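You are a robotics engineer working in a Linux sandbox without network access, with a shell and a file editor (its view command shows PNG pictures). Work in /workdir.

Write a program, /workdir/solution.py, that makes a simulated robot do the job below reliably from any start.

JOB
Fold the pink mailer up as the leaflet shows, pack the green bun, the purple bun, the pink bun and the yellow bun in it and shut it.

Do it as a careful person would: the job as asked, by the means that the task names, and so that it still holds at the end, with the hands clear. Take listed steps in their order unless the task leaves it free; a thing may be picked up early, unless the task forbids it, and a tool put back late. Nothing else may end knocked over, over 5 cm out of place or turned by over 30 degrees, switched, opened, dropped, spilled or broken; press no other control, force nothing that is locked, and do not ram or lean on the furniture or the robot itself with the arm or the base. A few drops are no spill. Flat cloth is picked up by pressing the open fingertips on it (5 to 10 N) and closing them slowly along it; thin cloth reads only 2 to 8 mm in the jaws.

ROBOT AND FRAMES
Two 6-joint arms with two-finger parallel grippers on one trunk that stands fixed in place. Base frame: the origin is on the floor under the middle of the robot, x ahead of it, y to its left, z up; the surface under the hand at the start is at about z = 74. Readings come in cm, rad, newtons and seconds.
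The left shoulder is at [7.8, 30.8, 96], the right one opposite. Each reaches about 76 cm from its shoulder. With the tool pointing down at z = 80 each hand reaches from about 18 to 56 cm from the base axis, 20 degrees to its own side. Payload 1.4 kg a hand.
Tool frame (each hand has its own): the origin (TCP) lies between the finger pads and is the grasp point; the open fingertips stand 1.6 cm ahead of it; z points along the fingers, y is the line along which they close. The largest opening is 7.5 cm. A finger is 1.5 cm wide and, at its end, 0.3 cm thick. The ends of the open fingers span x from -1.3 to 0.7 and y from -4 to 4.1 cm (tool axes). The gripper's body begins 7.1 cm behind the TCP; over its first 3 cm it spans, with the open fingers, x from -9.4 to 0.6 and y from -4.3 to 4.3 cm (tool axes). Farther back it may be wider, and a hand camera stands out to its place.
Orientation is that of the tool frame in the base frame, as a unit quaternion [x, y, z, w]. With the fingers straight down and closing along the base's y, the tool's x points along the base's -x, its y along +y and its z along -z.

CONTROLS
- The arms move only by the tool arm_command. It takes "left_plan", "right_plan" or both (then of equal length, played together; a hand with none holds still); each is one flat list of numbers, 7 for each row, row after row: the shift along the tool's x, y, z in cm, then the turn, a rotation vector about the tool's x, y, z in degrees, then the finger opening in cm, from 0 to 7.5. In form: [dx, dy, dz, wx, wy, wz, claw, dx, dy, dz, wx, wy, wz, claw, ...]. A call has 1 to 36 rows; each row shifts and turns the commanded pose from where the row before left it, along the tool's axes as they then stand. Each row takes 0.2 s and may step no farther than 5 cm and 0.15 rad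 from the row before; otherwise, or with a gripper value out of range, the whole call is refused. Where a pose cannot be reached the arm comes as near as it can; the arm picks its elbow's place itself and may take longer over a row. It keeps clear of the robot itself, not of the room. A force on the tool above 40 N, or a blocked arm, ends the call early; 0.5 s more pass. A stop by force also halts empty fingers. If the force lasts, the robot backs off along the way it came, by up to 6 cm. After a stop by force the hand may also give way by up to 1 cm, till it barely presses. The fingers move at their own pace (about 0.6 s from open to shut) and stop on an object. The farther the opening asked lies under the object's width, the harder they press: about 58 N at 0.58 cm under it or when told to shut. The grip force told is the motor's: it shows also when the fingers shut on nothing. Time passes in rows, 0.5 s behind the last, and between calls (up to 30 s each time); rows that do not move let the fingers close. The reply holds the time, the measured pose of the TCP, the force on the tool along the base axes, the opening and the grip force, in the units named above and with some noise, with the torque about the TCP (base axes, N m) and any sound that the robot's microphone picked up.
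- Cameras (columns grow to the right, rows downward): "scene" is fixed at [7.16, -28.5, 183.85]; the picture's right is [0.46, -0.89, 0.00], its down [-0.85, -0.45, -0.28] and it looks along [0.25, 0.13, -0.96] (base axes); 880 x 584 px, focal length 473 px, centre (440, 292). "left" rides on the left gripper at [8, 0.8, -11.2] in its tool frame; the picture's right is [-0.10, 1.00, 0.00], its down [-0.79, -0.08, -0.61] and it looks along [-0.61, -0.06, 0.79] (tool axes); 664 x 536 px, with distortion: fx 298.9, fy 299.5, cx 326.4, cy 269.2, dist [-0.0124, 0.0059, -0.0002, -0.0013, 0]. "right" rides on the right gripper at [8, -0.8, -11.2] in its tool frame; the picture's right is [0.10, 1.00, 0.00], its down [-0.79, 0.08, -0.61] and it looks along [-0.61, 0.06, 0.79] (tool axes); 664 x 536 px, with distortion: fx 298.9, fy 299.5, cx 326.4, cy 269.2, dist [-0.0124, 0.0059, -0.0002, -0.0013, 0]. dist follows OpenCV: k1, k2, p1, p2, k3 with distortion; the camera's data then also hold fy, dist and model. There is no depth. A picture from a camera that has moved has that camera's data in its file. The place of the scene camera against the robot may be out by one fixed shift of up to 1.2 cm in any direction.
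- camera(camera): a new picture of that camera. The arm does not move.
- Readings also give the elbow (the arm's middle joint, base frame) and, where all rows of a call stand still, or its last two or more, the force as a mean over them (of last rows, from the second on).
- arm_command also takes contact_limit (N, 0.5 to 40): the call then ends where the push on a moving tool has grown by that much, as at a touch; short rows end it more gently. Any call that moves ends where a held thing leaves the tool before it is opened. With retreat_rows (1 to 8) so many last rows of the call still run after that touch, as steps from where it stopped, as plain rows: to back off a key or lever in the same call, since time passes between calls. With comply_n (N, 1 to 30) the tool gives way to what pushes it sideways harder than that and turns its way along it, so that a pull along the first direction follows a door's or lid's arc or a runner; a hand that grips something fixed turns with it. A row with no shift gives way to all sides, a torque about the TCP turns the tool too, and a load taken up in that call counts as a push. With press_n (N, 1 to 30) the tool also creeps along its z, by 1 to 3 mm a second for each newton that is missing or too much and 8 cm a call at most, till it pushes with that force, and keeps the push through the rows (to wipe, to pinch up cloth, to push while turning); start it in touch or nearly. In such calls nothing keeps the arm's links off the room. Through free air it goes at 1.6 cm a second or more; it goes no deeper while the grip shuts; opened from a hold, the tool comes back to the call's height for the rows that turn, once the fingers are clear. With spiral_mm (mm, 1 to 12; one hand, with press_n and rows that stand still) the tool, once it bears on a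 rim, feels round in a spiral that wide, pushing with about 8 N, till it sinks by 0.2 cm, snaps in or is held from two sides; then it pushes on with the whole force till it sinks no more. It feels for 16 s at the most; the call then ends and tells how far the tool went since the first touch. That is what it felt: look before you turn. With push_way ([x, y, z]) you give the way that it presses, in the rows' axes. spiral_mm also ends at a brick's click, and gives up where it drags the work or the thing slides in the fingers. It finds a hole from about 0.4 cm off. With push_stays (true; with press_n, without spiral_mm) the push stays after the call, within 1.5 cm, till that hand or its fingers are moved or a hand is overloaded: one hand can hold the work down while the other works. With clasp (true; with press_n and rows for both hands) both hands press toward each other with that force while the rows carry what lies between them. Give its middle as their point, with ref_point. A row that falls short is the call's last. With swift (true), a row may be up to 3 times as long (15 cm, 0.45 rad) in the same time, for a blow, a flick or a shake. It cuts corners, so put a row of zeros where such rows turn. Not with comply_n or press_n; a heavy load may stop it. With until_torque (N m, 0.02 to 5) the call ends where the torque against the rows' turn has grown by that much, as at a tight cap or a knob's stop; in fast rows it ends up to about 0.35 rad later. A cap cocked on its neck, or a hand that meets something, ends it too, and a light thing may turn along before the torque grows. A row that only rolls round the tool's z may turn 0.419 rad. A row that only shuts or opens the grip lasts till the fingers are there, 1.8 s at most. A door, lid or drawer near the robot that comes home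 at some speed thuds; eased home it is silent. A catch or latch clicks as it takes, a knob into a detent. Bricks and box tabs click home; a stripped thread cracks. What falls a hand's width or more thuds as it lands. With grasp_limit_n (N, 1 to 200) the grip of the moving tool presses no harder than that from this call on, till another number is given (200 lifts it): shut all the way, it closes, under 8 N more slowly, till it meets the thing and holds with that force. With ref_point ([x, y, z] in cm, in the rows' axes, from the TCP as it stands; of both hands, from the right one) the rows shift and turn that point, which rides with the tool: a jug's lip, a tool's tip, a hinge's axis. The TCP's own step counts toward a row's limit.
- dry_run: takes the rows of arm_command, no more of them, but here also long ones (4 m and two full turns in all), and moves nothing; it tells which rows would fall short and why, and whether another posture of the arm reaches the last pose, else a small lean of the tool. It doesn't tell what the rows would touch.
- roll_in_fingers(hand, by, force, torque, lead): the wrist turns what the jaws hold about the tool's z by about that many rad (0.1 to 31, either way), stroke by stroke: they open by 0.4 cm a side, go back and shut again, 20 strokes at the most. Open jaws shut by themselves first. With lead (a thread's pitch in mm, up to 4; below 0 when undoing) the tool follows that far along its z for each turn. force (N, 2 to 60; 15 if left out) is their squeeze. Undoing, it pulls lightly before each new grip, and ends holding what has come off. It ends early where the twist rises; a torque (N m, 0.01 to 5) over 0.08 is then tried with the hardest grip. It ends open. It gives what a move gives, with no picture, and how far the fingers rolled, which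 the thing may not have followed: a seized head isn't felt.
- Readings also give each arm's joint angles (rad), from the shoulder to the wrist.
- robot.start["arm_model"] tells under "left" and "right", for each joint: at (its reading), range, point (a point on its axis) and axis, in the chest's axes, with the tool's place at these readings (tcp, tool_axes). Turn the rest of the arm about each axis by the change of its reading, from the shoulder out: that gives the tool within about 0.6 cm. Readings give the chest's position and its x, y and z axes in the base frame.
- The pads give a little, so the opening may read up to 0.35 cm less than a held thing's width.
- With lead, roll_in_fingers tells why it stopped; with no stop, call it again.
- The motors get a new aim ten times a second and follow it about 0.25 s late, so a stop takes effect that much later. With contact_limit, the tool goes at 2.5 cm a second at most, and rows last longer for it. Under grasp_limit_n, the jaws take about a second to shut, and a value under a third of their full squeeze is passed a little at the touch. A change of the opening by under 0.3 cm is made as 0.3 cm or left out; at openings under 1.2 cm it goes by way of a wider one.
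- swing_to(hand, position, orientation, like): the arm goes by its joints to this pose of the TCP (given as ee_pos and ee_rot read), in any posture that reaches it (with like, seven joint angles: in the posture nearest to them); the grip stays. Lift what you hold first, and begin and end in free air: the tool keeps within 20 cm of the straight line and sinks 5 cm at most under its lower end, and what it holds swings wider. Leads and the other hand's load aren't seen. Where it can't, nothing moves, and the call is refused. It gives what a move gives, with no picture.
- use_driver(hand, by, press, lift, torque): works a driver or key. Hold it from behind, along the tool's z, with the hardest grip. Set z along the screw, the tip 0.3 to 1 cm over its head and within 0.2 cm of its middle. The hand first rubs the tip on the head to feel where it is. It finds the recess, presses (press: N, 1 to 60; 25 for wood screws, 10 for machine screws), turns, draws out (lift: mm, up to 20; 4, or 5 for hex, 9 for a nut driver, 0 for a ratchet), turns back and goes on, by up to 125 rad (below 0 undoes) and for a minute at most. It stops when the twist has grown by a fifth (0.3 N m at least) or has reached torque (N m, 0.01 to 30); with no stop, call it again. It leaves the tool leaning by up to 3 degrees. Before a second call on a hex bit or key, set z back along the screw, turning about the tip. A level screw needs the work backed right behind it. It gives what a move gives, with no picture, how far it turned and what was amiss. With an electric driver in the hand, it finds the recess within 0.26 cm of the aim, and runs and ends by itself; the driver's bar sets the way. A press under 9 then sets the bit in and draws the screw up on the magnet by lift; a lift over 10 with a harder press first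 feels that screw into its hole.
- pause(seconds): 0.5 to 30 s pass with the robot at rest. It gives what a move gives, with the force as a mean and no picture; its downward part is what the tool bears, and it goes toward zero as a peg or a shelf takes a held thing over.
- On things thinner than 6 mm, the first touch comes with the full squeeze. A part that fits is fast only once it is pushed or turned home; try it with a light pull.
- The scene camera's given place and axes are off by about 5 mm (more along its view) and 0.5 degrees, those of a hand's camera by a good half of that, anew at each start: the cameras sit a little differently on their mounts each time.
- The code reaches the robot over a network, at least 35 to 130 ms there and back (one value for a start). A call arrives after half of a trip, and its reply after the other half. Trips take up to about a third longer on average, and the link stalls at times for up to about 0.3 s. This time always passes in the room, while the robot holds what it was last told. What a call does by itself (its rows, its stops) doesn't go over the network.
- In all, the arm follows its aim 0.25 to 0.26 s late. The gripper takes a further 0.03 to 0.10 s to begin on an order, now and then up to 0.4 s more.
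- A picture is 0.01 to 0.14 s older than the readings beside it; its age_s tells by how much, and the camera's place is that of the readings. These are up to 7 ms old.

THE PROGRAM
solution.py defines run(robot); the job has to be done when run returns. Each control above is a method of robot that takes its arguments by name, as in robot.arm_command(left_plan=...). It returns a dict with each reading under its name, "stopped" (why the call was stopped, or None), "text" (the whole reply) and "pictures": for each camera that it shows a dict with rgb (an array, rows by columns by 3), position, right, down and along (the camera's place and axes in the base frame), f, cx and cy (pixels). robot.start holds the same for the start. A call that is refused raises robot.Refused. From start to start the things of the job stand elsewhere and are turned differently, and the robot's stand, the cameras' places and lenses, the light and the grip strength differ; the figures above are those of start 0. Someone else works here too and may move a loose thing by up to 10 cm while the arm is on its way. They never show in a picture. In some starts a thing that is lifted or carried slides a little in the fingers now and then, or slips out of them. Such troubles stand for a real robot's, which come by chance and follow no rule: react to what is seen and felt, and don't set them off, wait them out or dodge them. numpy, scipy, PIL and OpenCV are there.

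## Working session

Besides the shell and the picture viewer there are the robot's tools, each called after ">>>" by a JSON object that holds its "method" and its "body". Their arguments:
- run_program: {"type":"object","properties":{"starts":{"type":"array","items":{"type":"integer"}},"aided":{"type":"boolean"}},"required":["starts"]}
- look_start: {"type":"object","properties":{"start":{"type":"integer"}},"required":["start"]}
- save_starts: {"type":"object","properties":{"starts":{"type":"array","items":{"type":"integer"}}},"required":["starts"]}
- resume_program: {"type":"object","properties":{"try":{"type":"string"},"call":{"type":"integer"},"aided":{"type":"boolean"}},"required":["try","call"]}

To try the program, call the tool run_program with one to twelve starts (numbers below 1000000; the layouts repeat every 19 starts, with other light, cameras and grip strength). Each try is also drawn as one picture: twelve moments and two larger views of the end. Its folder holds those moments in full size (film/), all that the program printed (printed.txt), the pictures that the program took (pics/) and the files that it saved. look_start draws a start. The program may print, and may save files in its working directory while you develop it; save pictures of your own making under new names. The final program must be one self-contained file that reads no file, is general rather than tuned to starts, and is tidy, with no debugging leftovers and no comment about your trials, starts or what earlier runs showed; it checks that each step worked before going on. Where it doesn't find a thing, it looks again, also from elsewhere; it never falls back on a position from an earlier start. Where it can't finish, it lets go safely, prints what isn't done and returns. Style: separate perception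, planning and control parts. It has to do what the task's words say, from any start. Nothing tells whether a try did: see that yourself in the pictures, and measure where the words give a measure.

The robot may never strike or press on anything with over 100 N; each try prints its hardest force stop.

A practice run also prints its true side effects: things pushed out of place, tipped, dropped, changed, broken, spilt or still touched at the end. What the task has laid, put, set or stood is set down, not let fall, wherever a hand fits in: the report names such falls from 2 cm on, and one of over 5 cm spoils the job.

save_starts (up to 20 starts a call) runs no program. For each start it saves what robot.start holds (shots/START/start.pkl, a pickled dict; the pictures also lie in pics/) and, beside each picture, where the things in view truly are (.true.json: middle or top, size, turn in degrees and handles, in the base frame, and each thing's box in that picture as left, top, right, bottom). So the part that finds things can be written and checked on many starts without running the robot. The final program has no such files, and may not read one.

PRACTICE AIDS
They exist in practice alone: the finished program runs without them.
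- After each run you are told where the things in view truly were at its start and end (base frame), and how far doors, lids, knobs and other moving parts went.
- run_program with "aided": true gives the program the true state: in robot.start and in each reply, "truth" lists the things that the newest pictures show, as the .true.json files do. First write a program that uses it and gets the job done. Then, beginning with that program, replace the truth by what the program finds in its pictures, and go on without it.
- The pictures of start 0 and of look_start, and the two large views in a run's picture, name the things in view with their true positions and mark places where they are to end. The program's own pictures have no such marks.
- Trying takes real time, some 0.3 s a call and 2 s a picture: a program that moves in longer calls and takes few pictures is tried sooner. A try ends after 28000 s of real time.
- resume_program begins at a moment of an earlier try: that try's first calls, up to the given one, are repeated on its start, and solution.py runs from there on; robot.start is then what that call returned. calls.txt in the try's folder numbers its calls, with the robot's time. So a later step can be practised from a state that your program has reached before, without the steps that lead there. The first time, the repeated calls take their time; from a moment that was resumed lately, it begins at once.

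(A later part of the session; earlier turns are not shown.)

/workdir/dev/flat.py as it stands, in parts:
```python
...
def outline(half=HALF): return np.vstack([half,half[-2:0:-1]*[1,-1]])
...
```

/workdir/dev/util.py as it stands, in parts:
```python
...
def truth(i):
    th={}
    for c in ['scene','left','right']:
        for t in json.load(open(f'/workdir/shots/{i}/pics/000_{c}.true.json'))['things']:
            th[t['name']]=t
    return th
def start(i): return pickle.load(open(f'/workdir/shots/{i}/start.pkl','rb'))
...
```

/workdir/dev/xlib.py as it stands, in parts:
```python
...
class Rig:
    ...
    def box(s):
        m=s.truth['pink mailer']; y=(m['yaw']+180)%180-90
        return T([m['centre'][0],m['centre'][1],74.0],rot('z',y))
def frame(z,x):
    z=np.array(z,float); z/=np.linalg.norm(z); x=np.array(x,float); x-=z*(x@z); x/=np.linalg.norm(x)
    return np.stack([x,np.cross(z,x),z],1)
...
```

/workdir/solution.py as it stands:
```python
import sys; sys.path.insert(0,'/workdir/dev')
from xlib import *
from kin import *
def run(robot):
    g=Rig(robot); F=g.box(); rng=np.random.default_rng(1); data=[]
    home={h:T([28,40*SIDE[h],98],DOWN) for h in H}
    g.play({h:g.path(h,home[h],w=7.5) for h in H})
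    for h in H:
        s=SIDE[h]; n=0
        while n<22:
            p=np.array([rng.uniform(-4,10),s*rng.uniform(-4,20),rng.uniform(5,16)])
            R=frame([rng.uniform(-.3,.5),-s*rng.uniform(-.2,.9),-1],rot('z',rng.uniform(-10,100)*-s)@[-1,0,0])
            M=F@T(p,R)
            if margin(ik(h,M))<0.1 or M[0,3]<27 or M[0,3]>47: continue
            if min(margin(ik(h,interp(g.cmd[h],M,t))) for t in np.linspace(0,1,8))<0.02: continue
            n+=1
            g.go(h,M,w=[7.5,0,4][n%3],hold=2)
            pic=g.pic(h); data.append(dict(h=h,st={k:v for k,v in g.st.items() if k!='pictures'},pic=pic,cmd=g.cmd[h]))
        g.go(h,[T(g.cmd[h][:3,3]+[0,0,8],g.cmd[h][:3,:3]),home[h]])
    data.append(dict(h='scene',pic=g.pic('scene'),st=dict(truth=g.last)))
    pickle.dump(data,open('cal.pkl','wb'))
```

```bash
mkdir -p /workdir/dev/src; cd /workdir/dev; cat > src/00_geometry.py <<'E'
"""Fold a roll-end mailer, pack four buns in it and shut it (cm, degrees unless said)."""
import cv2
import numpy as np
from scipy.ndimage import map_coordinates
from scipy.optimize import least_squares
from scipy.spatial.transform import Rotation

HANDS = ("left", "right")
SIDE = {"left": 1, "right": -1}
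OTHER = {"left": "right", "right": "left"}
TABLE = 74.0


class Unfinished(Exception):
    """A step could not be brought about."""


# ======================================================================== geometry

def sind(a):
    return np.sin(np.radians(a))


def cosd(a):
    return np.cos(np.radians(a))


def unit(v):
    v = np.asarray(v, float)
    return v / np.linalg.norm(v)


def shift(x, y, z):
    m = np.eye(4)
    m[:3, 3] = x, y, z
    return m


def spin(axis, rad):
    """Turn about the x (0), y (1) or z (2) axis."""
    m = np.eye(4)
    j, k = (axis + 1) % 3, (axis + 2) % 3
    m[j, j] = m[k, k] = np.cos(rad)
    m[k, j] = np.sin(rad)
    m[j, k] = -m[k, j]
    return m


def turn(axis, degrees):
    return spin("xyz".index(axis), np.radians(degrees))


def twist(x):
    """Pose from a shift and a rotation vector in degrees."""
    m = shift(*x[:3])
    m[:3, :3] = cv2.Rodrigues(np.radians(np.asarray(x[3:6], float)))[0]
    return m


def untwist(m):
    return np.r_[m[:3, 3], Rotation.from_matrix(m[:3, :3]).as_rotvec(degrees=True)]


def inverse(m):
    out = np.eye(4)
    out[:3, :3] = m[:3, :3].T
    out[:3, 3] = -m[:3, :3].T @ m[:3, 3]
    return out


def apply(m, points):
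    return np.asarray(points, float) @ m[:3, :3].T + m[:3, 3]


def aim(z, x):
    """Orientation with its z along z and its x as near to x as can be."""
    z = unit(z)
    x = unit(np.asarray(x, float) - z * np.dot(x, z))
    m = np.eye(4)
    m[:3, :3] = np.stack([x, np.cross(z, x), z], 1)
    return m


def place(point, attitude, spot=(0, 0, 0)):
    """Tool pose that brings the tool's own point `spot` to `point`."""
    return shift(*point) @ attitude @ shift(*(-np.asarray(spot, float)))


def blend(a, b, s):
    m = a @ twist(np.r_[0, 0, 0, untwist(inverse(a) @ b)[3:] * s])
    m[:3, 3] = a[:3, 3] * (1 - s) + b[:3, 3] * s
    return m


def on_table(x, y, yaw):
    return shift(x, y, TABLE) @ turn("z", yaw)


def yaw_of(m):
    return np.degrees(np.arctan2(m[1, 0], m[0, 0]))


E
cat > src/10_arm.py <<'E'
# ======================================================================== model of the arm

JOINT_LOW = np.array([-2.583, -1.536, 0.035, -1.536, 0.035, -2.059])
JOINT_HIGH = np.array([3.019, 2.059, 3.054, 1.536, 3.107, 2.059])
WRIST_TO_TCP = (4.4, 0.0, 16.63)
TIP = 1.6


def arm_foot(hand):
    return shift(6, 30 * SIDE[hand], 96)


def arm_frames(hand, q):
    """Frames of the six joints and of the tool."""
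    s = SIDE[hand]
    frames = [arm_foot(hand) @ spin(2, -s * q[0])]
    for offset, axis, angle in (((2, 0, 0), 1, q[1]), ((0, 0, 26.4), 1, q[2]), ((-6, 0, 24.5), 1, q[3]),
                                ((0, 0, 7.4), 0, s * (np.pi / 2 - q[4])), ((0, 0, 0), 2, -s * q[5])):
        frames.append(frames[-1] @ shift(*offset) @ spin(axis, angle))
    return frames + [frames[-1] @ shift(*WRIST_TO_TCP)]


def arm_joints(hand, pose):
    """Joint angles for a tool pose, or None if it is too far."""
    s = SIDE[hand]
    wrist = pose[:3, 3] - pose[:3, :3] @ WRIST_TO_TCP - arm_foot(hand)[:3, 3]
    heading = np.arctan2(wrist[1], wrist[0])
    local = spin(2, -heading)[:3, :3] @ pose[:3, :3]
    pitch = np.arctan2(local[0, 2], local[2, 2]) % (2 * np.pi)
    swing = -np.arcsin(np.clip(local[1, 2], -1, 1))
    rest = (spin(1, pitch) @ spin(0, swing))[:3, :3].T @ local
    out = np.hypot(wrist[0], wrist[1]) - 2 - 7.4 * np.sin(pitch)
    up = wrist[2] - 7.4 * np.cos(pitch)
    upper, fore, crank = 26.4, np.hypot(6, 24.5), np.arctan2(6, 24.5)
    cosine = (out * out + up * up - upper ** 2 - fore ** 2) / (2 * upper * fore)
    if abs(cosine) > 1:
        return None
    bend = np.arccos(cosine)
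    lift = np.arctan2(out, up) - np.arctan2(fore * np.sin(bend), upper + fore * np.cos(bend))
    return np.array([-s * heading, lift, bend + crank, pitch - lift - bend - crank,
                     np.pi / 2 - s * swing, -s * np.arctan2(rest[1, 0], rest[0, 0])])


def wrist_load(hand, q):
    """Torque (N m) of the hand's weight on the two tilting joints of the wrist."""
    f = arm_frames(hand, q)
    centre = apply(f[5], (0, 0, 6))
    return np.array([np.cross(centre - f[i][:3, 3], (0, 0, -0.11)) @ axis
                     for i, axis in ((3, f[3][:3, 1]), (4, -SIDE[hand] * f[4][:3, 0]))])


class Calibration:
    """Relates the pose that an arm reads to the pose that its tool and camera truly have.

    Unknowns: six joint offsets, the arm's foot (6), the camera's mount (6), the wrist's sag (2).
    """
    MEAN = np.r_[np.zeros(18), 0.5, 0.5]
    SPREAD = np.r_[0.3, 0.6, 0.6, 4, 3, 3, 2, 1, 1, 0.3, 0.7, 0.3, 0.35, 0.35, 0.35, 0.25, 0.25, 0.25, 0.2, 0.2]

    def __init__(self, hand, mount):
        self.hand = hand
        self.nominal_mount = mount
        self.x = self.MEAN.copy()
        self.views = []
        self.fingertips = None

    def _joint_error(self, q, x):
        error = x[:6].copy()
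        error[3:5] += x[18:20] * wrist_load(self.hand, q)
        return np.radians(error)

    def _foot(self, x):
        foot = arm_foot(self.hand)
        return foot @ twist(x[6:12]) @ inverse(foot)

    def mount(self, x=None):
        x = self.x if x is None else x
        return shift(*x[12:15]) @ self.nominal_mount @ twist(np.r_[0, 0, 0, x[15:18]])

    def _tool(self, q, x):
        return self._foot(x) @ arm_frames(self.hand, q + self._joint_error(q, x))[-1]

    def true(self, read):
        q = arm_joints(self.hand, read)
        return read if q is None else self._tool(q, self.x)

    def joints_for(self, pose):
        """The joint readings at which the tool truly has this pose."""
        q = arm_joints(self.hand, inverse(self._foot(self.x)) @ pose)
        return None if q is None else q - self._joint_error(q - np.radians(self.x[:6]), self.x)

    def read_for(self, pose):
        q = self.joints_for(pose)
        return pose if q is None else arm_frames(self.hand, q)[-1]

    def add(self, read, camera, covariance):
        """Take in a camera pose found in a picture, with its covariance in the camera's axes."""
        floor = np.diag([0.04, 0.04, 0.04, 0.08, 0.08, 0.08]) ** 2
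        weight = np.linalg.cholesky(np.linalg.inv(covariance + floor)).T
        self.views.append((arm_joints(self.hand, read), inverse(camera), weight))
        self.solve()

    def solve(self):
        def residual(x):
            mount = self.mount(x)
            parts = [w @ untwist(found @ self._tool(q, x) @ mount) for q, found, w in self.views]
            if self.fingertips is not None:
                tips, seen = self.fingertips
                local = apply(inverse(mount), tips)
                parts.append((local[:, :2] / local[:, 2:] - seen).ravel() / 0.003)
            return np.concatenate(parts + [(x - self.MEAN) / self.SPREAD])

        self.x = least_squares(residual, self.x, loss="soft_l1", f_scale=2.0, x_scale=self.SPREAD,
                               ftol=1e-4, max_nfev=20).x


E
cat > src/20_mailer.py <<'E'
# ======================================================================== model of the mailer
# The mailer's frame: origin on the table under the base's middle, x toward the lid, y to the left.

CARD = 0.3
HALF_DEPTH = 5.15
HALF_LENGTH = 12.84
WALL = 6.28
HALF_OUTLINE = np.array([
    (27.05, 0), (27.05, 9.23), (26.86, 10.0), (26.42, 10.63), (25.76, 11.06), (25.01, 11.25), (21.41, 11.25),
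    (21.41, 11.75), (20.74, 11.76), (18.85, 17.1), (15.9, 17.1), (14.19, 15.87), (12.77, 14.44), (11.97, 13.07),
    (11.69, 11.8), (11.44, 11.8), (11.44, 12.55), (11.23, 12.55), (11.08, 14.77), (9.64, 17.25), (5.88, 17.25),
    (5.48, 16.87), (5.47, 12.55), (5.28, 12.55), (5.3, 19.19), (4.88, 19.19), (4.88, 19.82), (4.58, 25.94),
    (1.06, 25.94), (0.85, 26.2), (-0.85, 26.2), (-1.06, 25.94), (-4.58, 25.94), (-4.88, 19.82), (-4.88, 19.19),
    (-5.3, 19.19), (-5.28, 12.55), (-5.47, 12.55), (-5.48, 16.87), (-5.88, 17.25), (-9.64, 17.25),
    (-11.08, 14.77), (-11.23, 12.55), (-11.42, 12.55), (-11.42, 1.09), (-10.95, 0.99), (-10.65, 0.76),
    (-10.43, 0.45), (-10.33, 0)])
OUTLINE = np.vstack([HALF_OUTLINE, HALF_OUTLINE[-2:0:-1] * (1, -1)])
SLOTS = [np.array([(-1.08, 11.98), (1.08, 11.98), (1.08, 12.42), (-1.08, 12.42)]) * (1, s) for s in (1, -1)]


class FlatBlank:
    """Signed distance (below 0 inside) to the outline of the flat blank."""
    DOTS, ORIGIN = 20, np.array([30.0, 40.0])

    def __init__(self):
        solid = np.zeros((80 * self.DOTS, 80 * self.DOTS), np.uint8)
        for polygon, value in [(OUTLINE, 1)] + [(slot, 0) for slot in SLOTS]:
            corners = np.round((polygon + self.ORIGIN)[:, ::-1] * self.DOTS * 16).astype(np.int32)
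            cv2.fillPoly(solid, [corners], value, shift=4)
        inside, outside = (cv2.distanceTransform(m, cv2.DIST_L2, cv2.DIST_MASK_PRECISE) for m in (solid, 1 - solid))
        self.field = np.where(solid, 1 - inside, outside) / self.DOTS

    def distance(self, points):
        cells = (np.asarray(points)[..., :2] + self.ORIGIN) * self.DOTS
        return map_coordinates(self.field, [cells[..., 0], cells[..., 1]], order=1, mode="nearest")


BLANK = FlatBlank()


E
cat > src/30_vision.py <<'E'
# ======================================================================== perception

class View:
    """A picture with its lens, its pose and its colours as log ratios, which shade leaves alone."""

    def __init__(self, name, picture):
        self.name = name
        self.rgb = np.asarray(picture["rgb"])[..., :3]
        self.size = self.rgb.shape[:2]
        self.f = float(picture["f"])
        self.lens = np.array([[self.f, 0, picture["cx"]], [0, picture.get("fy", self.f), picture["cy"]], [0, 0, 1.0]])
        self.dist = np.array(picture.get("dist", np.zeros(5)), float)
        u, _, v = np.linalg.svd(np.stack([picture["right"], picture["down"], picture["along"]], 1))
        self.told = shift(*picture["position"])
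        self.told[:3, :3] = u @ v
        self.pose = self.told
        logs = np.log(cv2.GaussianBlur(self.rgb.astype(np.float32), (0, 0), 0.8) + 6)
        self.red, self.blue, self.light = logs[..., 0] - logs[..., 1], logs[..., 2] - logs[..., 1], logs.mean(2)

    def rays(self, pixels):
        flat = cv2.undistortPoints(np.asarray(pixels, float).reshape(-1, 1, 2), self.lens, self.dist)[:, 0]
        return np.c_[flat, np.ones(len(flat))]

    def project(self, points, pose=None):
        """Pixels and depths of points given in the base frame."""
        local = apply(inverse(self.pose if pose is None else pose), points)
        depth = np.maximum(local[..., 2], 1e-3)
        x, y = np.clip(local[..., 0] / depth, -3, 3), np.clip(local[..., 1] / depth, -3, 3)
        k1, k2, p1, p2, k3 = self.dist
        r2 = x * x + y * y
        gain = 1 + r2 * (k1 + r2 * (k2 + r2 * k3))
        x, y = x * gain + 2 * p1 * x * y + p2 * (r2 + 2 * x * x), y * gain + p1 * (r2 + 2 * y * y) + 2 * p2 * x * y
        return np.stack([self.lens[0, 0] * x + self.lens[0, 2], self.lens[1, 1] * y + self.lens[1, 2]], -1), local[..., 2]

    def holds(self, pixels, border=4):
        return ((pixels > border) & (pixels < np.array(self.size[::-1]) - 1 - border)).all(-1)

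    def card_colour(self):
        """The card's colour in this picture, or None if there is next to none of it."""
        pink = (self.red > 0.16) & (self.red < 0.6) & (self.blue > -0.19) & (self.light > np.log(70))
        if pink.sum() < 1500:
            return None
        return [float(np.median(layer[pink])) for layer in (self.red, self.blue, self.light)]

    def card_mask(self):
        colour = self.card_colour()
        if colour is None:
            return np.zeros(self.size, np.uint8)
        mask = (np.hypot(self.red - colour[0], self.blue - colour[1]) < 0.14) & (self.light > colour[2] - 0.75)
        return cv2.morphologyEx(mask.astype(np.uint8), cv2.MORPH_OPEN, np.ones((3, 3)))


def sample(layer, pixels):
    return map_coordinates(layer, [pixels[..., 1], pixels[..., 0]], order=1, mode="nearest")


def meet_level(camera, rays, height):
    """Where rays of a camera meet a level plane, and their depths."""
    way = rays @ camera[:3, :3].T
    depth = (height - camera[2, 3]) / np.minimum(way[:, 2], -0.05)
    return camera[:3, 3] + way * depth[:, None], depth


def card_border(view):
    """Points on the border of the card's pink face, but for where the grey hand hides it."""
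    colour, mask = view.card_colour(), view.card_mask()
    _, labels, stats, _ = cv2.connectedComponentsWithStats(mask)
    mask = np.isin(labels, 1 + np.flatnonzero(stats[1:, cv2.CC_STAT_AREA] > 1000)).astype(np.uint8)
    rims = [c[:, 0] for c in cv2.findContours(mask, cv2.RETR_LIST, cv2.CHAIN_APPROX_NONE)[0] if len(c) > 12]
    if not rims:
        return np.zeros((0, 2))
    points = np.vstack(rims).astype(float)
    points = points[view.holds(points)]
    down, across = np.gradient(cv2.GaussianBlur(mask.astype(np.float32), (0, 0), 1.5))
    outward = -np.c_[sample(across, points), sample(down, points)]
    outward /= np.linalg.norm(outward, axis=1)[:, None] + 1e-9
    steps = np.arange(-3, 3.01, 0.25)
    bright = cv2.GaussianBlur(view.rgb[..., 0].astype(np.float32) + view.rgb[..., 2], (0, 0), 0.7)
    profile = sample(bright, points[:, None] + steps[:, None] * outward[:, None])
    fall = np.maximum(profile[:, :-2] - profile[:, 2:], 0) ** 3 + 1e-6
    points = points + outward * ((fall * steps[1:-1]).sum(1) / fall.sum(1))[:, None]
    beyond = points + 5 * outward
    grey = (sample(view.red, beyond) < colour[0] - 0.15) & (sample(view.light, beyond) < colour[2] - 0.45)
    return points[~grey & (profile[:, 2] > 1.15 * profile[:, -3])]


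def search_blank(views):
    """Rough place of the flat blank from one or more pictures, and the share of it that is seen."""
    cell = 0.5
    xs, ys = np.arange(-15, 100, cell), np.arange(-85, 85, cell)
    ground = np.stack(np.meshgrid(xs, ys, [TABLE + CARD], indexing="ij"), -1)[:, :, 0]
    votes = np.zeros(ground.shape[:2], np.float32)
    for view in views:
        colour = view.card_colour()
        if colour is not None:
            wood = (view.blue < colour[1] - 0.2) & (view.red > 0.08)
            pixels, depth = view.project(ground)
            votes += sample(view.card_mask().astype(np.float32) - wood, pixels) * (view.holds(pixels) & (depth > 1))
    reach = np.arange(-32, 32.01, cell)
    patch = np.stack(np.meshgrid(reach, reach, [0], indexing="ij"), -1)[:, :, 0]
    best = (0.0, None)
    for yaw in range(-90, 91, 2):
        distance = BLANK.distance(apply(turn("z", -yaw), patch))
        stencil = ((distance < 0) * 1.0 - ((distance > 0) & (distance < 3))).astype(np.float32)
        score = cv2.matchTemplate(np.clip(votes, -1, 1), stencil, cv2.TM_CCORR) / np.abs(stencil).sum()
        i, j = np.unravel_index(score.argmax(), score.shape)
        if score[i, j] > best[0]:
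            best = (float(score[i, j]), on_table(xs[i] + 32, ys[j] + 32, yaw))
    return best[1], best[0]


def fit_camera_to_blank(view, blank, rough):
    """The camera pose that puts the card's border on the flat blank's outline.

    Returns the pose, its covariance and the share of the border that fits.
    """
    border = card_border(view)
    if len(border) < 150:
        return view.pose, None, 0.0
    rays = view.rays(border[::max(1, len(border) // 700)])
    first = inverse(blank) @ view.pose

    def miss(camera):
        points, depth = meet_level(camera, rays, CARD)
        return BLANK.distance(points) * view.f / depth

    def refine(camera):
        x = np.zeros(6)
        for scale, stiffness in ((8, 4), (3, 1.5), (1.2, 0.3), (0.6, 0.1)):
            fit = least_squares(lambda y: np.r_[miss(camera @ twist(y)), y * stiffness], x, loss="cauchy",
                                f_scale=scale, ftol=1e-4, max_nfev=25)
            x = fit.x
        camera = camera @ twist(x)
        return float(np.mean(np.abs(miss(camera)) < 1.0)), camera, fit.jac

    guesses = [first]
    if rough:
        steps = np.arange(-8, 8.1, 2)
        tried = [first @ twist((0, 0, 0, a, b, c)) for a in steps for b in steps for c in steps[1:-1:2]]
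        tried.sort(key=lambda camera: np.minimum(np.abs(miss(camera)), 12).mean())
        guesses += tried[:4]
    share, camera, slope = max((refine(g) for g in guesses), key=lambda found: found[0])
    return blank @ camera, 4.0 * np.linalg.inv(slope.T @ slope + 1e-6 * np.eye(6)), share


FINGERTIPS = np.array([(0.66, -3.86, TIP), (0.66, 3.86, TIP)])


def find_fingertips(views, mount):
    """Image-plane places of the ends of both open fingers, seen against the card or the table."""
    coloured = np.max([cv2.GaussianBlur(v.rgb[..., 0].astype(np.float32), (0, 0), 0.6) / np.exp(v.card_colour()[2])
                       for v in views], axis=0)
    found = []
    for u, v in np.round(views[0].project(FINGERTIPS, mount)[0]).astype(int):
        patch = cv2.resize(coloured[v - 25:v + 30, u - 30:u + 30], None, fx=4, fy=4, interpolation=cv2.INTER_LINEAR)
        dark = patch < np.percentile(patch, 3) + 0.5 * (np.percentile(patch, 60) - np.percentile(patch, 3))
        _, labels, stats, _ = cv2.connectedComponentsWithStats(dark.astype(np.uint8))
        rows, columns = np.nonzero(labels == 1 + stats[1:, cv2.CC_STAT_AREA].argmax())
        if rows.min() < 8 or rows.max() < patch.shape[0] - 2:
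            return None
        end = rows < rows.min() + 12
        found.append((u - 30 + (columns[end].mean() - 1.5) / 4, v - 25 + (rows.min() - 2) / 4))
    return views[0].rays(found)[:, :2]


E
cat > src/40_control.py <<'E'
# ======================================================================== control

class Rig:
    """Both arms, driven by true poses in the base frame."""
    ROWS_PER_CALL = 36

    def __init__(self, robot):
        self.robot = robot
        self.state = robot.start
        self.aim = {h: self.read(h) for h in HANDS}
        self.opening = {h: float(min(7.5, self.state[h + "_width"])) for h in HANDS}
        self.cal = {}
        for h in HANDS:
            self.cal[h] = Calibration(h, inverse(self.read(h)) @ View(h, robot.start["pictures"][h]).told)

    def read(self, hand):
        pose = shift(*self.state[hand + "_ee_pos"])
        pose[:3, :3] = Rotation.from_quat(self.state[hand + "_ee_rot"]).as_matrix()
        return pose

    def at(self, hand):
        """Where the tool truly is."""
        return self.cal[hand].true(self.read(hand))

    def goal(self, hand):
        """Where the tool is told to be."""
        return self.cal[hand].true(self.aim[hand])

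    def force(self, hand):
        return np.array(self.state.get(hand + "_mean force", self.state[hand + "_ft_force"]), float)

    def width(self, hand):
        return float(self.state[hand + "_width"])

    def look(self, camera):
        view = View(camera, self.robot.camera(camera=camera)["pictures"][camera])
        if camera in HANDS:
            cal = self.cal[camera]
            view.read = view.told @ inverse(cal.nominal_mount)
            view.pose = cal.true(view.read) @ cal.mount()
        return view

    def rows(self, hand, poses, opening=None, step=3.0, swing=7.0, rest=0, begin=None):
        """Rows (pose, opening) through the given poses, at most `step` cm and `swing` degrees each."""
        opening = self.opening[hand] if opening is None else opening
        last, rows = self.goal(hand) if begin is None else begin, []
        for pose in [poses] if isinstance(poses, np.ndarray) else poses:
            change = untwist(inverse(last) @ pose)
            count = max(1, int(np.ceil(max(np.linalg.norm(change[:3]) / step, np.linalg.norm(change[3:]) / swing) - 0.01)))
            rows += [(blend(last, pose, (i + 1) / count), opening) for i in range(count)]
            last = pose
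        return rows + [(last, opening)] * rest

    def play(self, plans, **options):
        """Play rows for one or both hands. Returns why the arms were stopped, or None."""
        count = max(len(rows) for rows in plans.values())
        for first in range(0, count, self.ROWS_PER_CALL):
            call, aims = {}, {}
            for hand, rows in plans.items():
                flat, last = [], self.aim[hand]
                for i in range(first, min(count, first + self.ROWS_PER_CALL)):
                    pose, self.opening[hand] = rows[min(i, len(rows) - 1)]
                    target = self.cal[hand].read_for(pose)
                    flat += [round(float(x), 4) for x in (*untwist(inverse(last) @ target), self.opening[hand])]
                    last = target
                call[hand + "_plan"], aims[hand] = flat, last
            self.state = self.robot.arm_command(**call, **options)
            self.aim.update(aims)
            for hand in plans:
                if self.state["stopped"] or hand + " hand out of reach" in self.state["text"]:
                    self.aim[hand] = self.read(hand)
            if self.state["stopped"]:
                return self.state["stopped"]
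        return None

    def move(self, hand, poses, opening=None, step=3.0, swing=7.0, rest=0, **options):
        return self.play({hand: self.rows(hand, poses, opening, step, swing, rest)}, **options)

    def nudge(self, hand, by, **options):
        return self.move(hand, shift(*by) @ self.goal(hand), **options)

    def touch_down(self, hand, force=3.5, travel=2.5):
        """Creep down till the hand bears on something. Returns whether it does."""
        for _ in range(int(travel / 0.25)):
            self.nudge(hand, (0, 0, -0.25), rest=2)
            if self.force(hand)[2] > force:
                return True
        return False


E
cat > src/60_job.py <<'E'
# ======================================================================== the job

def parked(hand):
    return place((27, 42 * SIDE[hand], 99), aim((0, 0, -1), (-1, 0, 0)))


class Job:
    def __init__(self, robot):
        self.rig = Rig(robot)
        self.box = None
        self.scene_pose = None

    def find_blank(self):
        rig = self.rig
        rig.play({h: rig.rows(h, parked(h), 7.5, step=4) for h in HANDS})
        scene = rig.look("scene")
        self.box, _ = search_blank([scene])
        if self.box is None:
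            raise Unfinished("the mailer was not found")

    def calibrate(self):
        """Look at the flat blank from several postures to learn each arm's errors."""
        rig = self.rig
        y = float(np.clip(self.box[1, 3], -14, 14))
        x = float(np.clip(self.box[0, 3], 30, 38))
        postures = [((2, 16, 22), (0.1, -0.1), 10), ((2, 16, 10), (0.0, -0.1), 90), ((-2, 12, 8), (0.1, -0.7), 85),
                    ((9, 14, 9), (0.5, -0.4), 30), ((3, 24, 8), (-0.2, 0.1), 0), ((3, 14, 9), (-0.1, -0.5), 0),
                    ((8, 18, 12), (0.2, 0.0), 50)]
        seen = {h: [] for h in HANDS}
        for (dx, dy, dz), (lean_x, lean_y), roll in postures:
            plans = {}
            for h in HANDS:
                s = SIDE[h]
                attitude = aim((lean_x, s * lean_y, -1), (-cosd(roll), s * sind(roll), 0))
                plans[h] = rig.rows(h, place((x + dx, y + s * dy, TABLE + dz), attitude), step=4, swing=8)
            rig.play(plans)
            for h in HANDS:
                view = rig.look(h)
                camera, covariance, share = fit_camera_to_blank(view, self.box, len(rig.cal[h].views) < 3)
                note("cal", h, share, untwist(inverse(view.pose) @ camera))  # DEV
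                if share > 0.55:
                    rig.cal[h].add(view.read, camera, covariance)
                    seen[h].append(view)
        for h in HANDS:
            cal = rig.cal[h]
            if len(seen[h]) < 4:
                raise Unfinished("the %s camera did not make out the flat mailer" % h)
            tips = find_fingertips(seen[h], cal.mount())
            note("mount", cal.x[12:18], "tips", tips.ravel().round(4).tolist(), "off px", (views_px(seen[h][0], cal, tips)))  # DEV
            if tips is not None:
                cal.fingertips = (FINGERTIPS, tips)
                cal.solve()
            note("x", cal.x)  # DEV


E
cat > devtail.py <<'E'
# ---------------------------------------------------------------- development aids
import pickle, os, time, json
np.set_printoptions(precision=2, suppress=True, linewidth=220)
def note(*a):
    with open('log.txt', 'a') as f: f.write(' '.join('%.2f' % x if isinstance(x, float) else str(x) for x in a) + '\n')
def views_px(v, cal, tips):
    l = apply(inverse(cal.mount()), FINGERTIPS); return ((tips - l[:, :2] / l[:, 2:]) * v.f).ravel()
class Spy:
    def __init__(s, robot, n=0):
        s.r = robot; s.n = n; s.start = robot.start; s.Refused = robot.Refused; s.truth = {}; s.now = []; s.t = 0; s.see(robot.start)
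    def see(s, r):
        if r.get('truth'):
            s.now = r['truth']
            for t in r['truth']: s.truth[t['name']] = t
        s.t = r.get('t', s.t)
    def __getattr__(s, k):
        f = getattr(s.r, k)
        def call(**kw):
            r = f(**kw); s.n += 1; s.see(r)
            if k not in ('camera', 'dry_run'):
                extra = [l[:170] for l in r['text'].split('\n') if not l.startswith(('t:', 'left_', 'right_', 'chest', 'left joints allow', 'right joints allow', 'stops so far'))]
                if extra: note('  !! call', s.n, extra)
            return r
        return call
def ang(job):
    spy = job.rig.robot; ab = lambda n: ''.join(x[0] for x in n.replace('pink mailer ', '').split())
    m = spy.truth.get('pink mailer')
    if m is None: return ''
    return '(%.1f %.1f %.0f%s) ' % (m['centre'][0], m['centre'][1], (m['yaw'] + 180) % 180 - 90, ' tilt%d' % m['tilt'] if m['tilt'] else '') + ' '.join('%s=%.0f' % (ab(t['name']), t['now']) for t in sorted(spy.now, key=lambda t: t['name']) if abs(t.get('now', 0)) > 0.7)
def show(job, h, tag='', spot=(0, 0, TIP)):
    rig = job.rig; Fi = inverse(job.box); p = apply(Fi @ rig.at(h), spot); c = apply(Fi @ rig.goal(h), spot); f = Fi[:3, :3] @ rig.force(h)
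    note(tag, h[0], 'p %.2f %.2f %.2f' % tuple(p), 'e %.2f %.2f %.2f' % tuple(p - c), 'F %.0f %.0f %.0f' % tuple(f), '|', ang(job))
def save(job, name):
    spy = job.rig.robot; job.rig.robot = None
    pickle.dump((job.__dict__, spy.n), open('ck_%s.pkl' % name, 'wb')); job.rig.robot = spy
    note('== checkpoint', name, 'call', spy.n, 't', float(spy.t), ang(job))
class _U(pickle.Unpickler):
    def find_class(s, m, n): return globals()[n] if n in globals() and not m.startswith(('numpy', 'scipy', 'builtins')) else super().find_class(m, n)
def load(robot, run, name):
    d, n = _U(open('/workdir/runs/%s/ck_%s.pkl' % (run, name), 'rb')).load()
    job = Job.__new__(Job); job.__dict__.update(d); job.rig.robot = Spy(robot, n); return job
import sys, types
_m = types.ModuleType('solmod'); sys.modules['solmod'] = _m
for _k, _v in list(globals().items()):
    if isinstance(_v, type) and _v.__module__ == __name__: _v.__module__ = 'solmod'; setattr(_m, _k, _v)
E
cat > build.sh <<'E'
#!/bin/bash
# usage: build.sh exp.py  -> dev solution with an experiment tail
cd /workdir/dev; cat src/[0-8]*.py devtail.py $1 > /workdir/solution.py; cat src/[0-8]*.py devtail.py > /workdir/dev/sol.py; python3 -m py_compile /workdir/solution.py
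E
chmod +x build.sh; cat > e1.py <<'E'
def run(robot):
    job = Job(Spy(robot)); t=time.process_time(); job.find_blank(); note(untwist(job.box), ang(job)); job.calibrate(); note('cpu',time.process_time()-t); save(job,'cal')
    rig=job.rig
    for h in HANDS:
        s=SIDE[h]
        rig.move(h, job.box@place((2,s*18,6),aim((0,0,-1),(-1,0,0))),0)
        rig.move(h, job.box@place((2,s*18,0.8),aim((0,0,-1),(-1,0,0)),(0,0,TIP)),step=1.5); rig.touch_down(h); show(job,h,'touch')
        rig.nudge(h,(0,0,5))
E
./build.sh e1.py
```

```text
(no output)
```

>>> {"method": "run_program", "body": {"starts": [10,13], "aided": true}}

```text
start 10: the program ran to its end; ended at 37 s after 35 calls; force stops 0; side effects: none; picture: runs/012_start10/film.png
truly, at the start (base frame, cm): pink mailer middle [41.0, 1.7, 74.1], turned -106.0 degrees; green bun middle [75.7, 27.8, 76.0], turned 62.0 degrees; pink mailer inside top [41.4, 1.6, 74.3], turned -106.0 degrees; purple bun middle [49.6, 37.4, 76.0], turned -148.0 degrees; pink bun middle [64.3, -37.5, 76.0], turned -14.0 degrees; yellow bun middle [57.8, -24.8, 76.0], turned -115.0 degrees; pink mailer right front ear middle [29.1, -10.2, 74.1], turned to -0.0 degrees (shut 90.0, open 0.0); pink mailer right outer wall middle [36.6, -13.7, 74.1], turned to -0.0 degrees (shut 90.0, open 0.0); pink mailer right wall top middle [35.6, -17.0, 74.1], turned to -0.0 degrees (shut 90.0, open 0.0); pink mailer right inner wall middle [34.7, -20.3, 74.1], turned to -0.0 degrees (shut 90.0, open 0.0); pink mailer front wall middle [33.1, 4.0, 74.1], turned to 0.0 degrees (shut 90.0, open 0.0); pink mailer left front ear middle [37.3, 18.1, 74.1], turned to -0.0 degrees (shut 90.0, open 0.0); pink mailer right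 back ear middle [44.8, -14.7, 74.1], turned to 0.0 degrees (shut 90.0, open 0.0); pink mailer left outer wall middle [45.5, 17.1, 74.1], turned to -0.0 degrees (shut 90.0, open 0.0); pink mailer back wall middle [49.0, -0.6, 74.1], turned to -0.0 degrees (shut 90.0, open 0.0); pink mailer left wall top middle [46.4, 20.4, 74.1], turned to -0.0 degrees (shut 90.0, open 0.0)
truly, at the end (base frame, cm): pink mailer middle [41.0, 1.7, 74.2], turned -106.0 degrees; green bun middle [75.7, 27.8, 76.0], turned 62.0 degrees; pink mailer inside top [41.4, 1.6, 74.3], turned -106.0 degrees; purple bun middle [49.6, 37.4, 76.0], turned -148.0 degrees; pink bun middle [64.3, -37.5, 76.0], turned -14.0 degrees; yellow bun middle [57.8, -24.8, 76.0], turned -115.0 degrees; pink mailer left wall top middle [46.4, 20.4, 74.2], turned to 0.2 degrees (shut 90.0, open 0.0); pink mailer left outer wall middle [45.5, 17.1, 74.2], turned to 0.0 degrees (shut 90.0, open 0.0); pink mailer right wall top middle [35.6, -17.0, 74.2], turned to 0.2 degrees (shut 90.0, open 0.0); pink mailer right outer wall middle [36.6, -13.7, 74.1], turned to -0.0 degrees (shut 90.0, open 0.0); pink mailer left inner wall middle [47.4, 23.7, 74.2], turned to 0.0 degrees (shut 90.0, open 0.0); pink mailer right inner wall middle [34.7, -20.3, 74.2], turned to -0.0 degrees (shut 90.0, open 0.0); pink mailer left back ear middle [53.0, 13.6, 74.2], turned to 0.0 degrees (shut 90.0, open 0.0); pink mailer right back ear middle [44.8, -14.7, 74.2], turned to 0.0 degrees (shut 90.0, open 0.0); pink mailer left front ear middle [37.3, 18.1, 74.2], turned to -0.0 degrees (shut 90.0, open 0.0); pink mailer right front ear middle [29.1, -10.2, 74.2], turned to -0.0 degrees (shut 90.0, open 0.0)
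truly, parts that move: pink mailer right front ear turns from 90 (shut) to 0 (open) degrees: -0 at the start, -0 to -0 on the way, -0 at the end; pink mailer right outer wall turns from 90 (shut) to 0 (open) degrees: -0 at the start, -0 to -0 on the way, -0 at the end; pink mailer right wall top turns from 90 (shut) to 0 (open) degrees: -0 at the start, -0 to 0.2 on the way, 0.2 at the end; pink mailer right inner wall turns from 90 (shut) to 0 (open) degrees: -0 at the start, -0 to -0 on the way, -0 at the end; pink mailer front wall turns from 90 (shut) to 0 (open) degrees: 0 at the start, 0 to 0 on the way, 0 at the end; pink mailer left front ear turns from 90 (shut) to 0 (open) degrees: -0 at the start, -0 to -0 on the way, -0 at the end; pink mailer right back ear turns from 90 (shut) to 0 (open) degrees: 0 at the start, 0 to 0 on the way, 0 at the end; pink mailer left outer wall turns from 90 (shut) to 0 (open) degrees: -0 at the start, -0 to -0 on the way, 0 at the end

start 13: the program ran to its end; ended at 38 s after 35 calls; force stops 0; side effects: none; picture: runs/012_start13/film.png
truly, at the start (base frame, cm): pink mailer middle [31.5, 1.4, 74.1], turned -74.0 degrees; green bun middle [34.7, 26.3, 76.0], turned -165.0 degrees; pink mailer inside top [31.9, 1.5, 74.3], turned -74.0 degrees; purple bun middle [43.8, 34.7, 76.0], turned -28.0 degrees; pink bun middle [61.8, -26.4, 76.0], turned -8.0 degrees; yellow bun middle [49.9, -32.2, 76.0], turned -12.0 degrees; pink mailer right outer wall middle [35.9, -14.0, 74.1], turned to -0.0 degrees (shut 90.0, open 0.0); pink mailer right front ear middle [27.7, -15.1, 74.1], turned to -0.0 degrees (shut 90.0, open 0.0); pink mailer right wall top middle [36.9, -17.4, 74.1], turned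 to -0.0 degrees (shut 90.0, open 0.0); pink mailer right back ear middle [43.4, -10.6, 74.1], turned to 0.0 degrees (shut 90.0, open 0.0); pink mailer right inner wall middle [37.8, -20.6, 74.1], turned to -0.0 degrees (shut 90.0, open 0.0); pink mailer front wall middle [23.6, -0.9, 74.1], turned to 0.0 degrees (shut 90.0, open 0.0); pink mailer left outer wall middle [27.1, 16.7, 74.1], turned to -0.0 degrees (shut 90.0, open 0.0); pink mailer left back ear middle [35.3, 17.8, 74.1], turned to 0.0 degrees (shut 90.0, open 0.0); pink mailer left wall top middle [26.2, 20.1, 74.1], turned to -0.0 degrees (shut 90.0, open 0.0); pink mailer back wall middle [39.5, 3.6, 74.1], turned to -0.0 degrees (shut 90.0, open 0.0)
truly, at the end (base frame, cm): pink mailer middle [31.5, 1.4, 74.2], turned -74.0 degrees; green bun middle [34.7, 26.3, 76.0], turned -165.0 degrees; pink mailer inside top [31.9, 1.5, 74.3], turned -74.0 degrees; purple bun middle [43.8, 34.7, 76.0], turned -28.0 degrees; pink bun middle [61.8, -26.4, 76.0], turned -8.0 degrees; yellow bun middle [49.9, -32.2, 76.0], turned -12.0 degrees; pink mailer right wall top middle [36.9, -17.4, 74.2], turned to 0.1 degrees (shut 90.0, open 0.0); pink mailer right outer wall middle [35.9, -14.0, 74.1], turned to -0.0 degrees (shut 90.0, open 0.0); pink mailer left wall top middle [26.2, 20.1, 74.2], turned to 0.2 degrees (shut 90.0, open 0.0); pink mailer left outer wall middle [27.1, 16.7, 74.2], turned to 0.0 degrees (shut 90.0, open 0.0); pink mailer right inner wall middle [37.8, -20.6, 74.2], turned to -0.0 degrees (shut 90.0, open 0.0); pink mailer left inner wall middle [25.3, 23.4, 74.2], turned to -0.0 degrees (shut 90.0, open 0.0); pink mailer right back ear middle [43.4, -10.6, 74.2], turned to 0.0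 degrees (shut 90.0, open 0.0); pink mailer left back ear middle [35.3, 17.8, 74.2], turned to 0.0 degrees (shut 90.0, open 0.0); pink mailer right front ear middle [27.7, -15.1, 74.2], turned to -0.0 degrees (shut 90.0, open 0.0); pink mailer left front ear middle [19.6, 13.3, 74.2], turned to -0.0 degrees (shut 90.0, open 0.0)
truly, parts that move: pink mailer right outer wall turns from 90 (shut) to 0 (open) degrees: -0 at the start, -0 to -0 on the way, -0 at the end; pink mailer right front ear turns from 90 (shut) to 0 (open) degrees: -0 at the start, -0 to -0 on the way, -0 at the end; pink mailer right wall top turns from 90 (shut) to 0 (open) degrees: -0 at the start, -0 to 0.1 on the way, 0.1 at the end; pink mailer right back ear turns from 90 (shut) to 0 (open) degrees: 0 at the start, 0 to 0 on the way, 0 at the end; pink mailer right inner wall turns from 90 (shut) to 0 (open) degrees: -0 at the start, -0 to -0 on the way, -0 at the end; pink mailer front wall turns from 90 (shut) to 0 (open) degrees: 0 at the start, 0 to 0 on the way, 0 at the end; pink mailer left outer wall turns from 90 (shut) to 0 (open) degrees: -0 at the start, -0 to -0 on the way, 0 at the end; pink mailer left back ear turns from 90 (shut) to 0 (open) degrees: 0 at the start, 0 to 0 on the way, 0 at the end
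```

```bash
cd /workdir; for d in $(ls -d runs/* | tail -2); do cut -c1-200 $d/log.txt; done
```

```text
[ 39.5   1.   74.    0.    0.  -16. ] (41.0 1.7 -16) 
cal left 0.98 [-1.03 -1.93 -1.19 -4.66 -1.78  4.31]
cal right 0.99 [-0.86 -0.41 -0.76  3.    0.58 -3.44]
cal left 0.80 [ 0.43  0.05 -0.11  0.28  0.25 -0.18]
cal right 0.83 [ 0.29  0.42  0.05  0.54 -0.15  0.01]
cal left 0.80 [-0.06  0.03  0.04 -0.01  0.03  0.26]
cal right 0.83 [-0.07  0.02  0.15 -0.04  0.24  0.12]
cal left 0.89 [-0.14 -0.17 -0.15 -0.03 -0.01 -0.01]
cal right 0.73 [ 0.08 -0.01  0.09 -0.07  0.19  0.11]
cal left 0.96 [-0.06 -0.01  0.15 -0.1  -0.03 -0.08]
cal right 0.97 [ 0.05  0.14  0.18 -0.07  0.13 -0.15]
cal left 0.87 [ 0.21 -0.    0.03  0.14  0.22 -0.12]
cal right 0.74 [-0.26 -0.03  0.03  0.15 -0.2   0.13]
cal left 0.98 [ 0.04 -0.08 -0.03  0.11 -0.02 -0.28]
cal right 0.79 [ 0.02 -0.08  0.02  0.06  0.    0.22]
mount [ 0.34  0.18 -0.2   0.21 -0.14 -0.1 ] tips [-0.2681, -0.0925, 0.2514, -0.1344] off px [-2.11  1.14 -0.1   1.37]
x [-0.    0.21 -0.14 -4.71  1.18 -4.03 -3.58 -1.25  0.35  0.11 -0.29  0.    0.34  0.21 -0.12  0.22 -0.13 -0.05  0.5   0.55]
mount [-0.42  0.02  0.05  0.36  0.24  0.15] tips [-0.2715, -0.1693, 0.2754, -0.1202] off px [-0.31  0.74  2.84  1.77]
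x [ 0.4   0.08 -0.25  3.04  1.94 -2.25 -0.35 -0.54 -0.24  0.21 -0.01  0.4  -0.42 -0.03  0.14  0.36  0.28  0.04  0.46  0.63]
cpu 3.46
== checkpoint cal call 23 t 20.30 (41.0 1.7 -16) 
touch l p 2.09 17.96 0.35 e 0.09 -0.04 0.30 F 2 -0 8 | (41.0 1.7 -16) 
touch r p 1.98 -18.08 0.31 e -0.02 -0.08 0.26 F 1 0 5 | (41.0 1.7 -16) 
[31.   2.5 74.   0.   0.  16. ] (31.5 1.4 16) 
cal left 0.93 [ 1.66 -0.01 -0.96  3.08 -0.29  0.63]
cal right 0.99 [ 0.97  0.25 -0.49  2.11 -0.81 -0.2 ]
cal left 0.78 [ 0.34 -0.19 -0.29  0.32  0.02 -0.17]
cal right 0.81 [-0.34 -0.08 -0.26  0.65 -0.04  0.19]
cal left 0.75 [ 0.01 -0.02  0.02  0.04 -0.11  0.26]
cal right 0.77 [-0.03 -0.11 -0.14 -0.19  0.3  -0.07]
cal left 0.91 [-0.12 -0.11 -0.03 -0.15 -0.05  0.02]
cal right 0.89 [ 0.03 -0.1  -0.17 -0.07 -0.05 -0.  ]
cal left 0.92 [-0.01  0.16  0.13 -0.15 -0.24 -0.07]
cal right 0.95 [ 0.17  0.06  0.12 -0.25 -0.09  0.  ]
cal left 0.85 [ 0.16 -0.06  0.04  0.19  0.19 -0.11]
cal right 0.88 [-0.12  0.02 -0.03  0.11 -0.27  0.07]
cal left 0.92 [ 0.02 -0.11  0.01  0.04  0.03 -0.28]
cal right 0.92 [-0.07 -0.12  0.01  0.11  0.14  0.3 ]
mount [ 0.28  0.1  -0.21  0.09 -0.25 -0.19] tips [-0.2635, -0.0983, 0.2591, -0.142] off px [-2.31  0.67  0.46  0.31]
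x [-0.07  0.11  0.04  3.3   0.06 -0.89  0.82  1.12 -0.33 -0.03 -0.52  0.07  0.27  0.13 -0.15  0.08 -0.25 -0.13  0.45  0.63]
mount [ 0.25 -0.01 -0.43  0.05  0.27  0.2 ] tips [-0.2656, -0.1476, 0.2522, -0.106] off px [-0.88  0.88  1.67  0.74]
x [ 0.1   0.26  0.09  2.16 -0.    0.56  0.45  0.91 -0.12 -0.4  -0.57  0.1   0.24 -0.02 -0.35  0.05  0.24  0.19  0.48  0.59]
cpu 3.32
== checkpoint cal call 23 t 20.70 (31.5 1.4 16) 
touch l p 1.93 18.05 0.21 e -0.07 0.05 0.16 F -0 1 8 | (31.5 1.4 16) 
touch r p 2.01 -18.03 0.32 e 0.01 -0.03 0.27 F -1 -0 6 | (31.5 1.4 16) 
```

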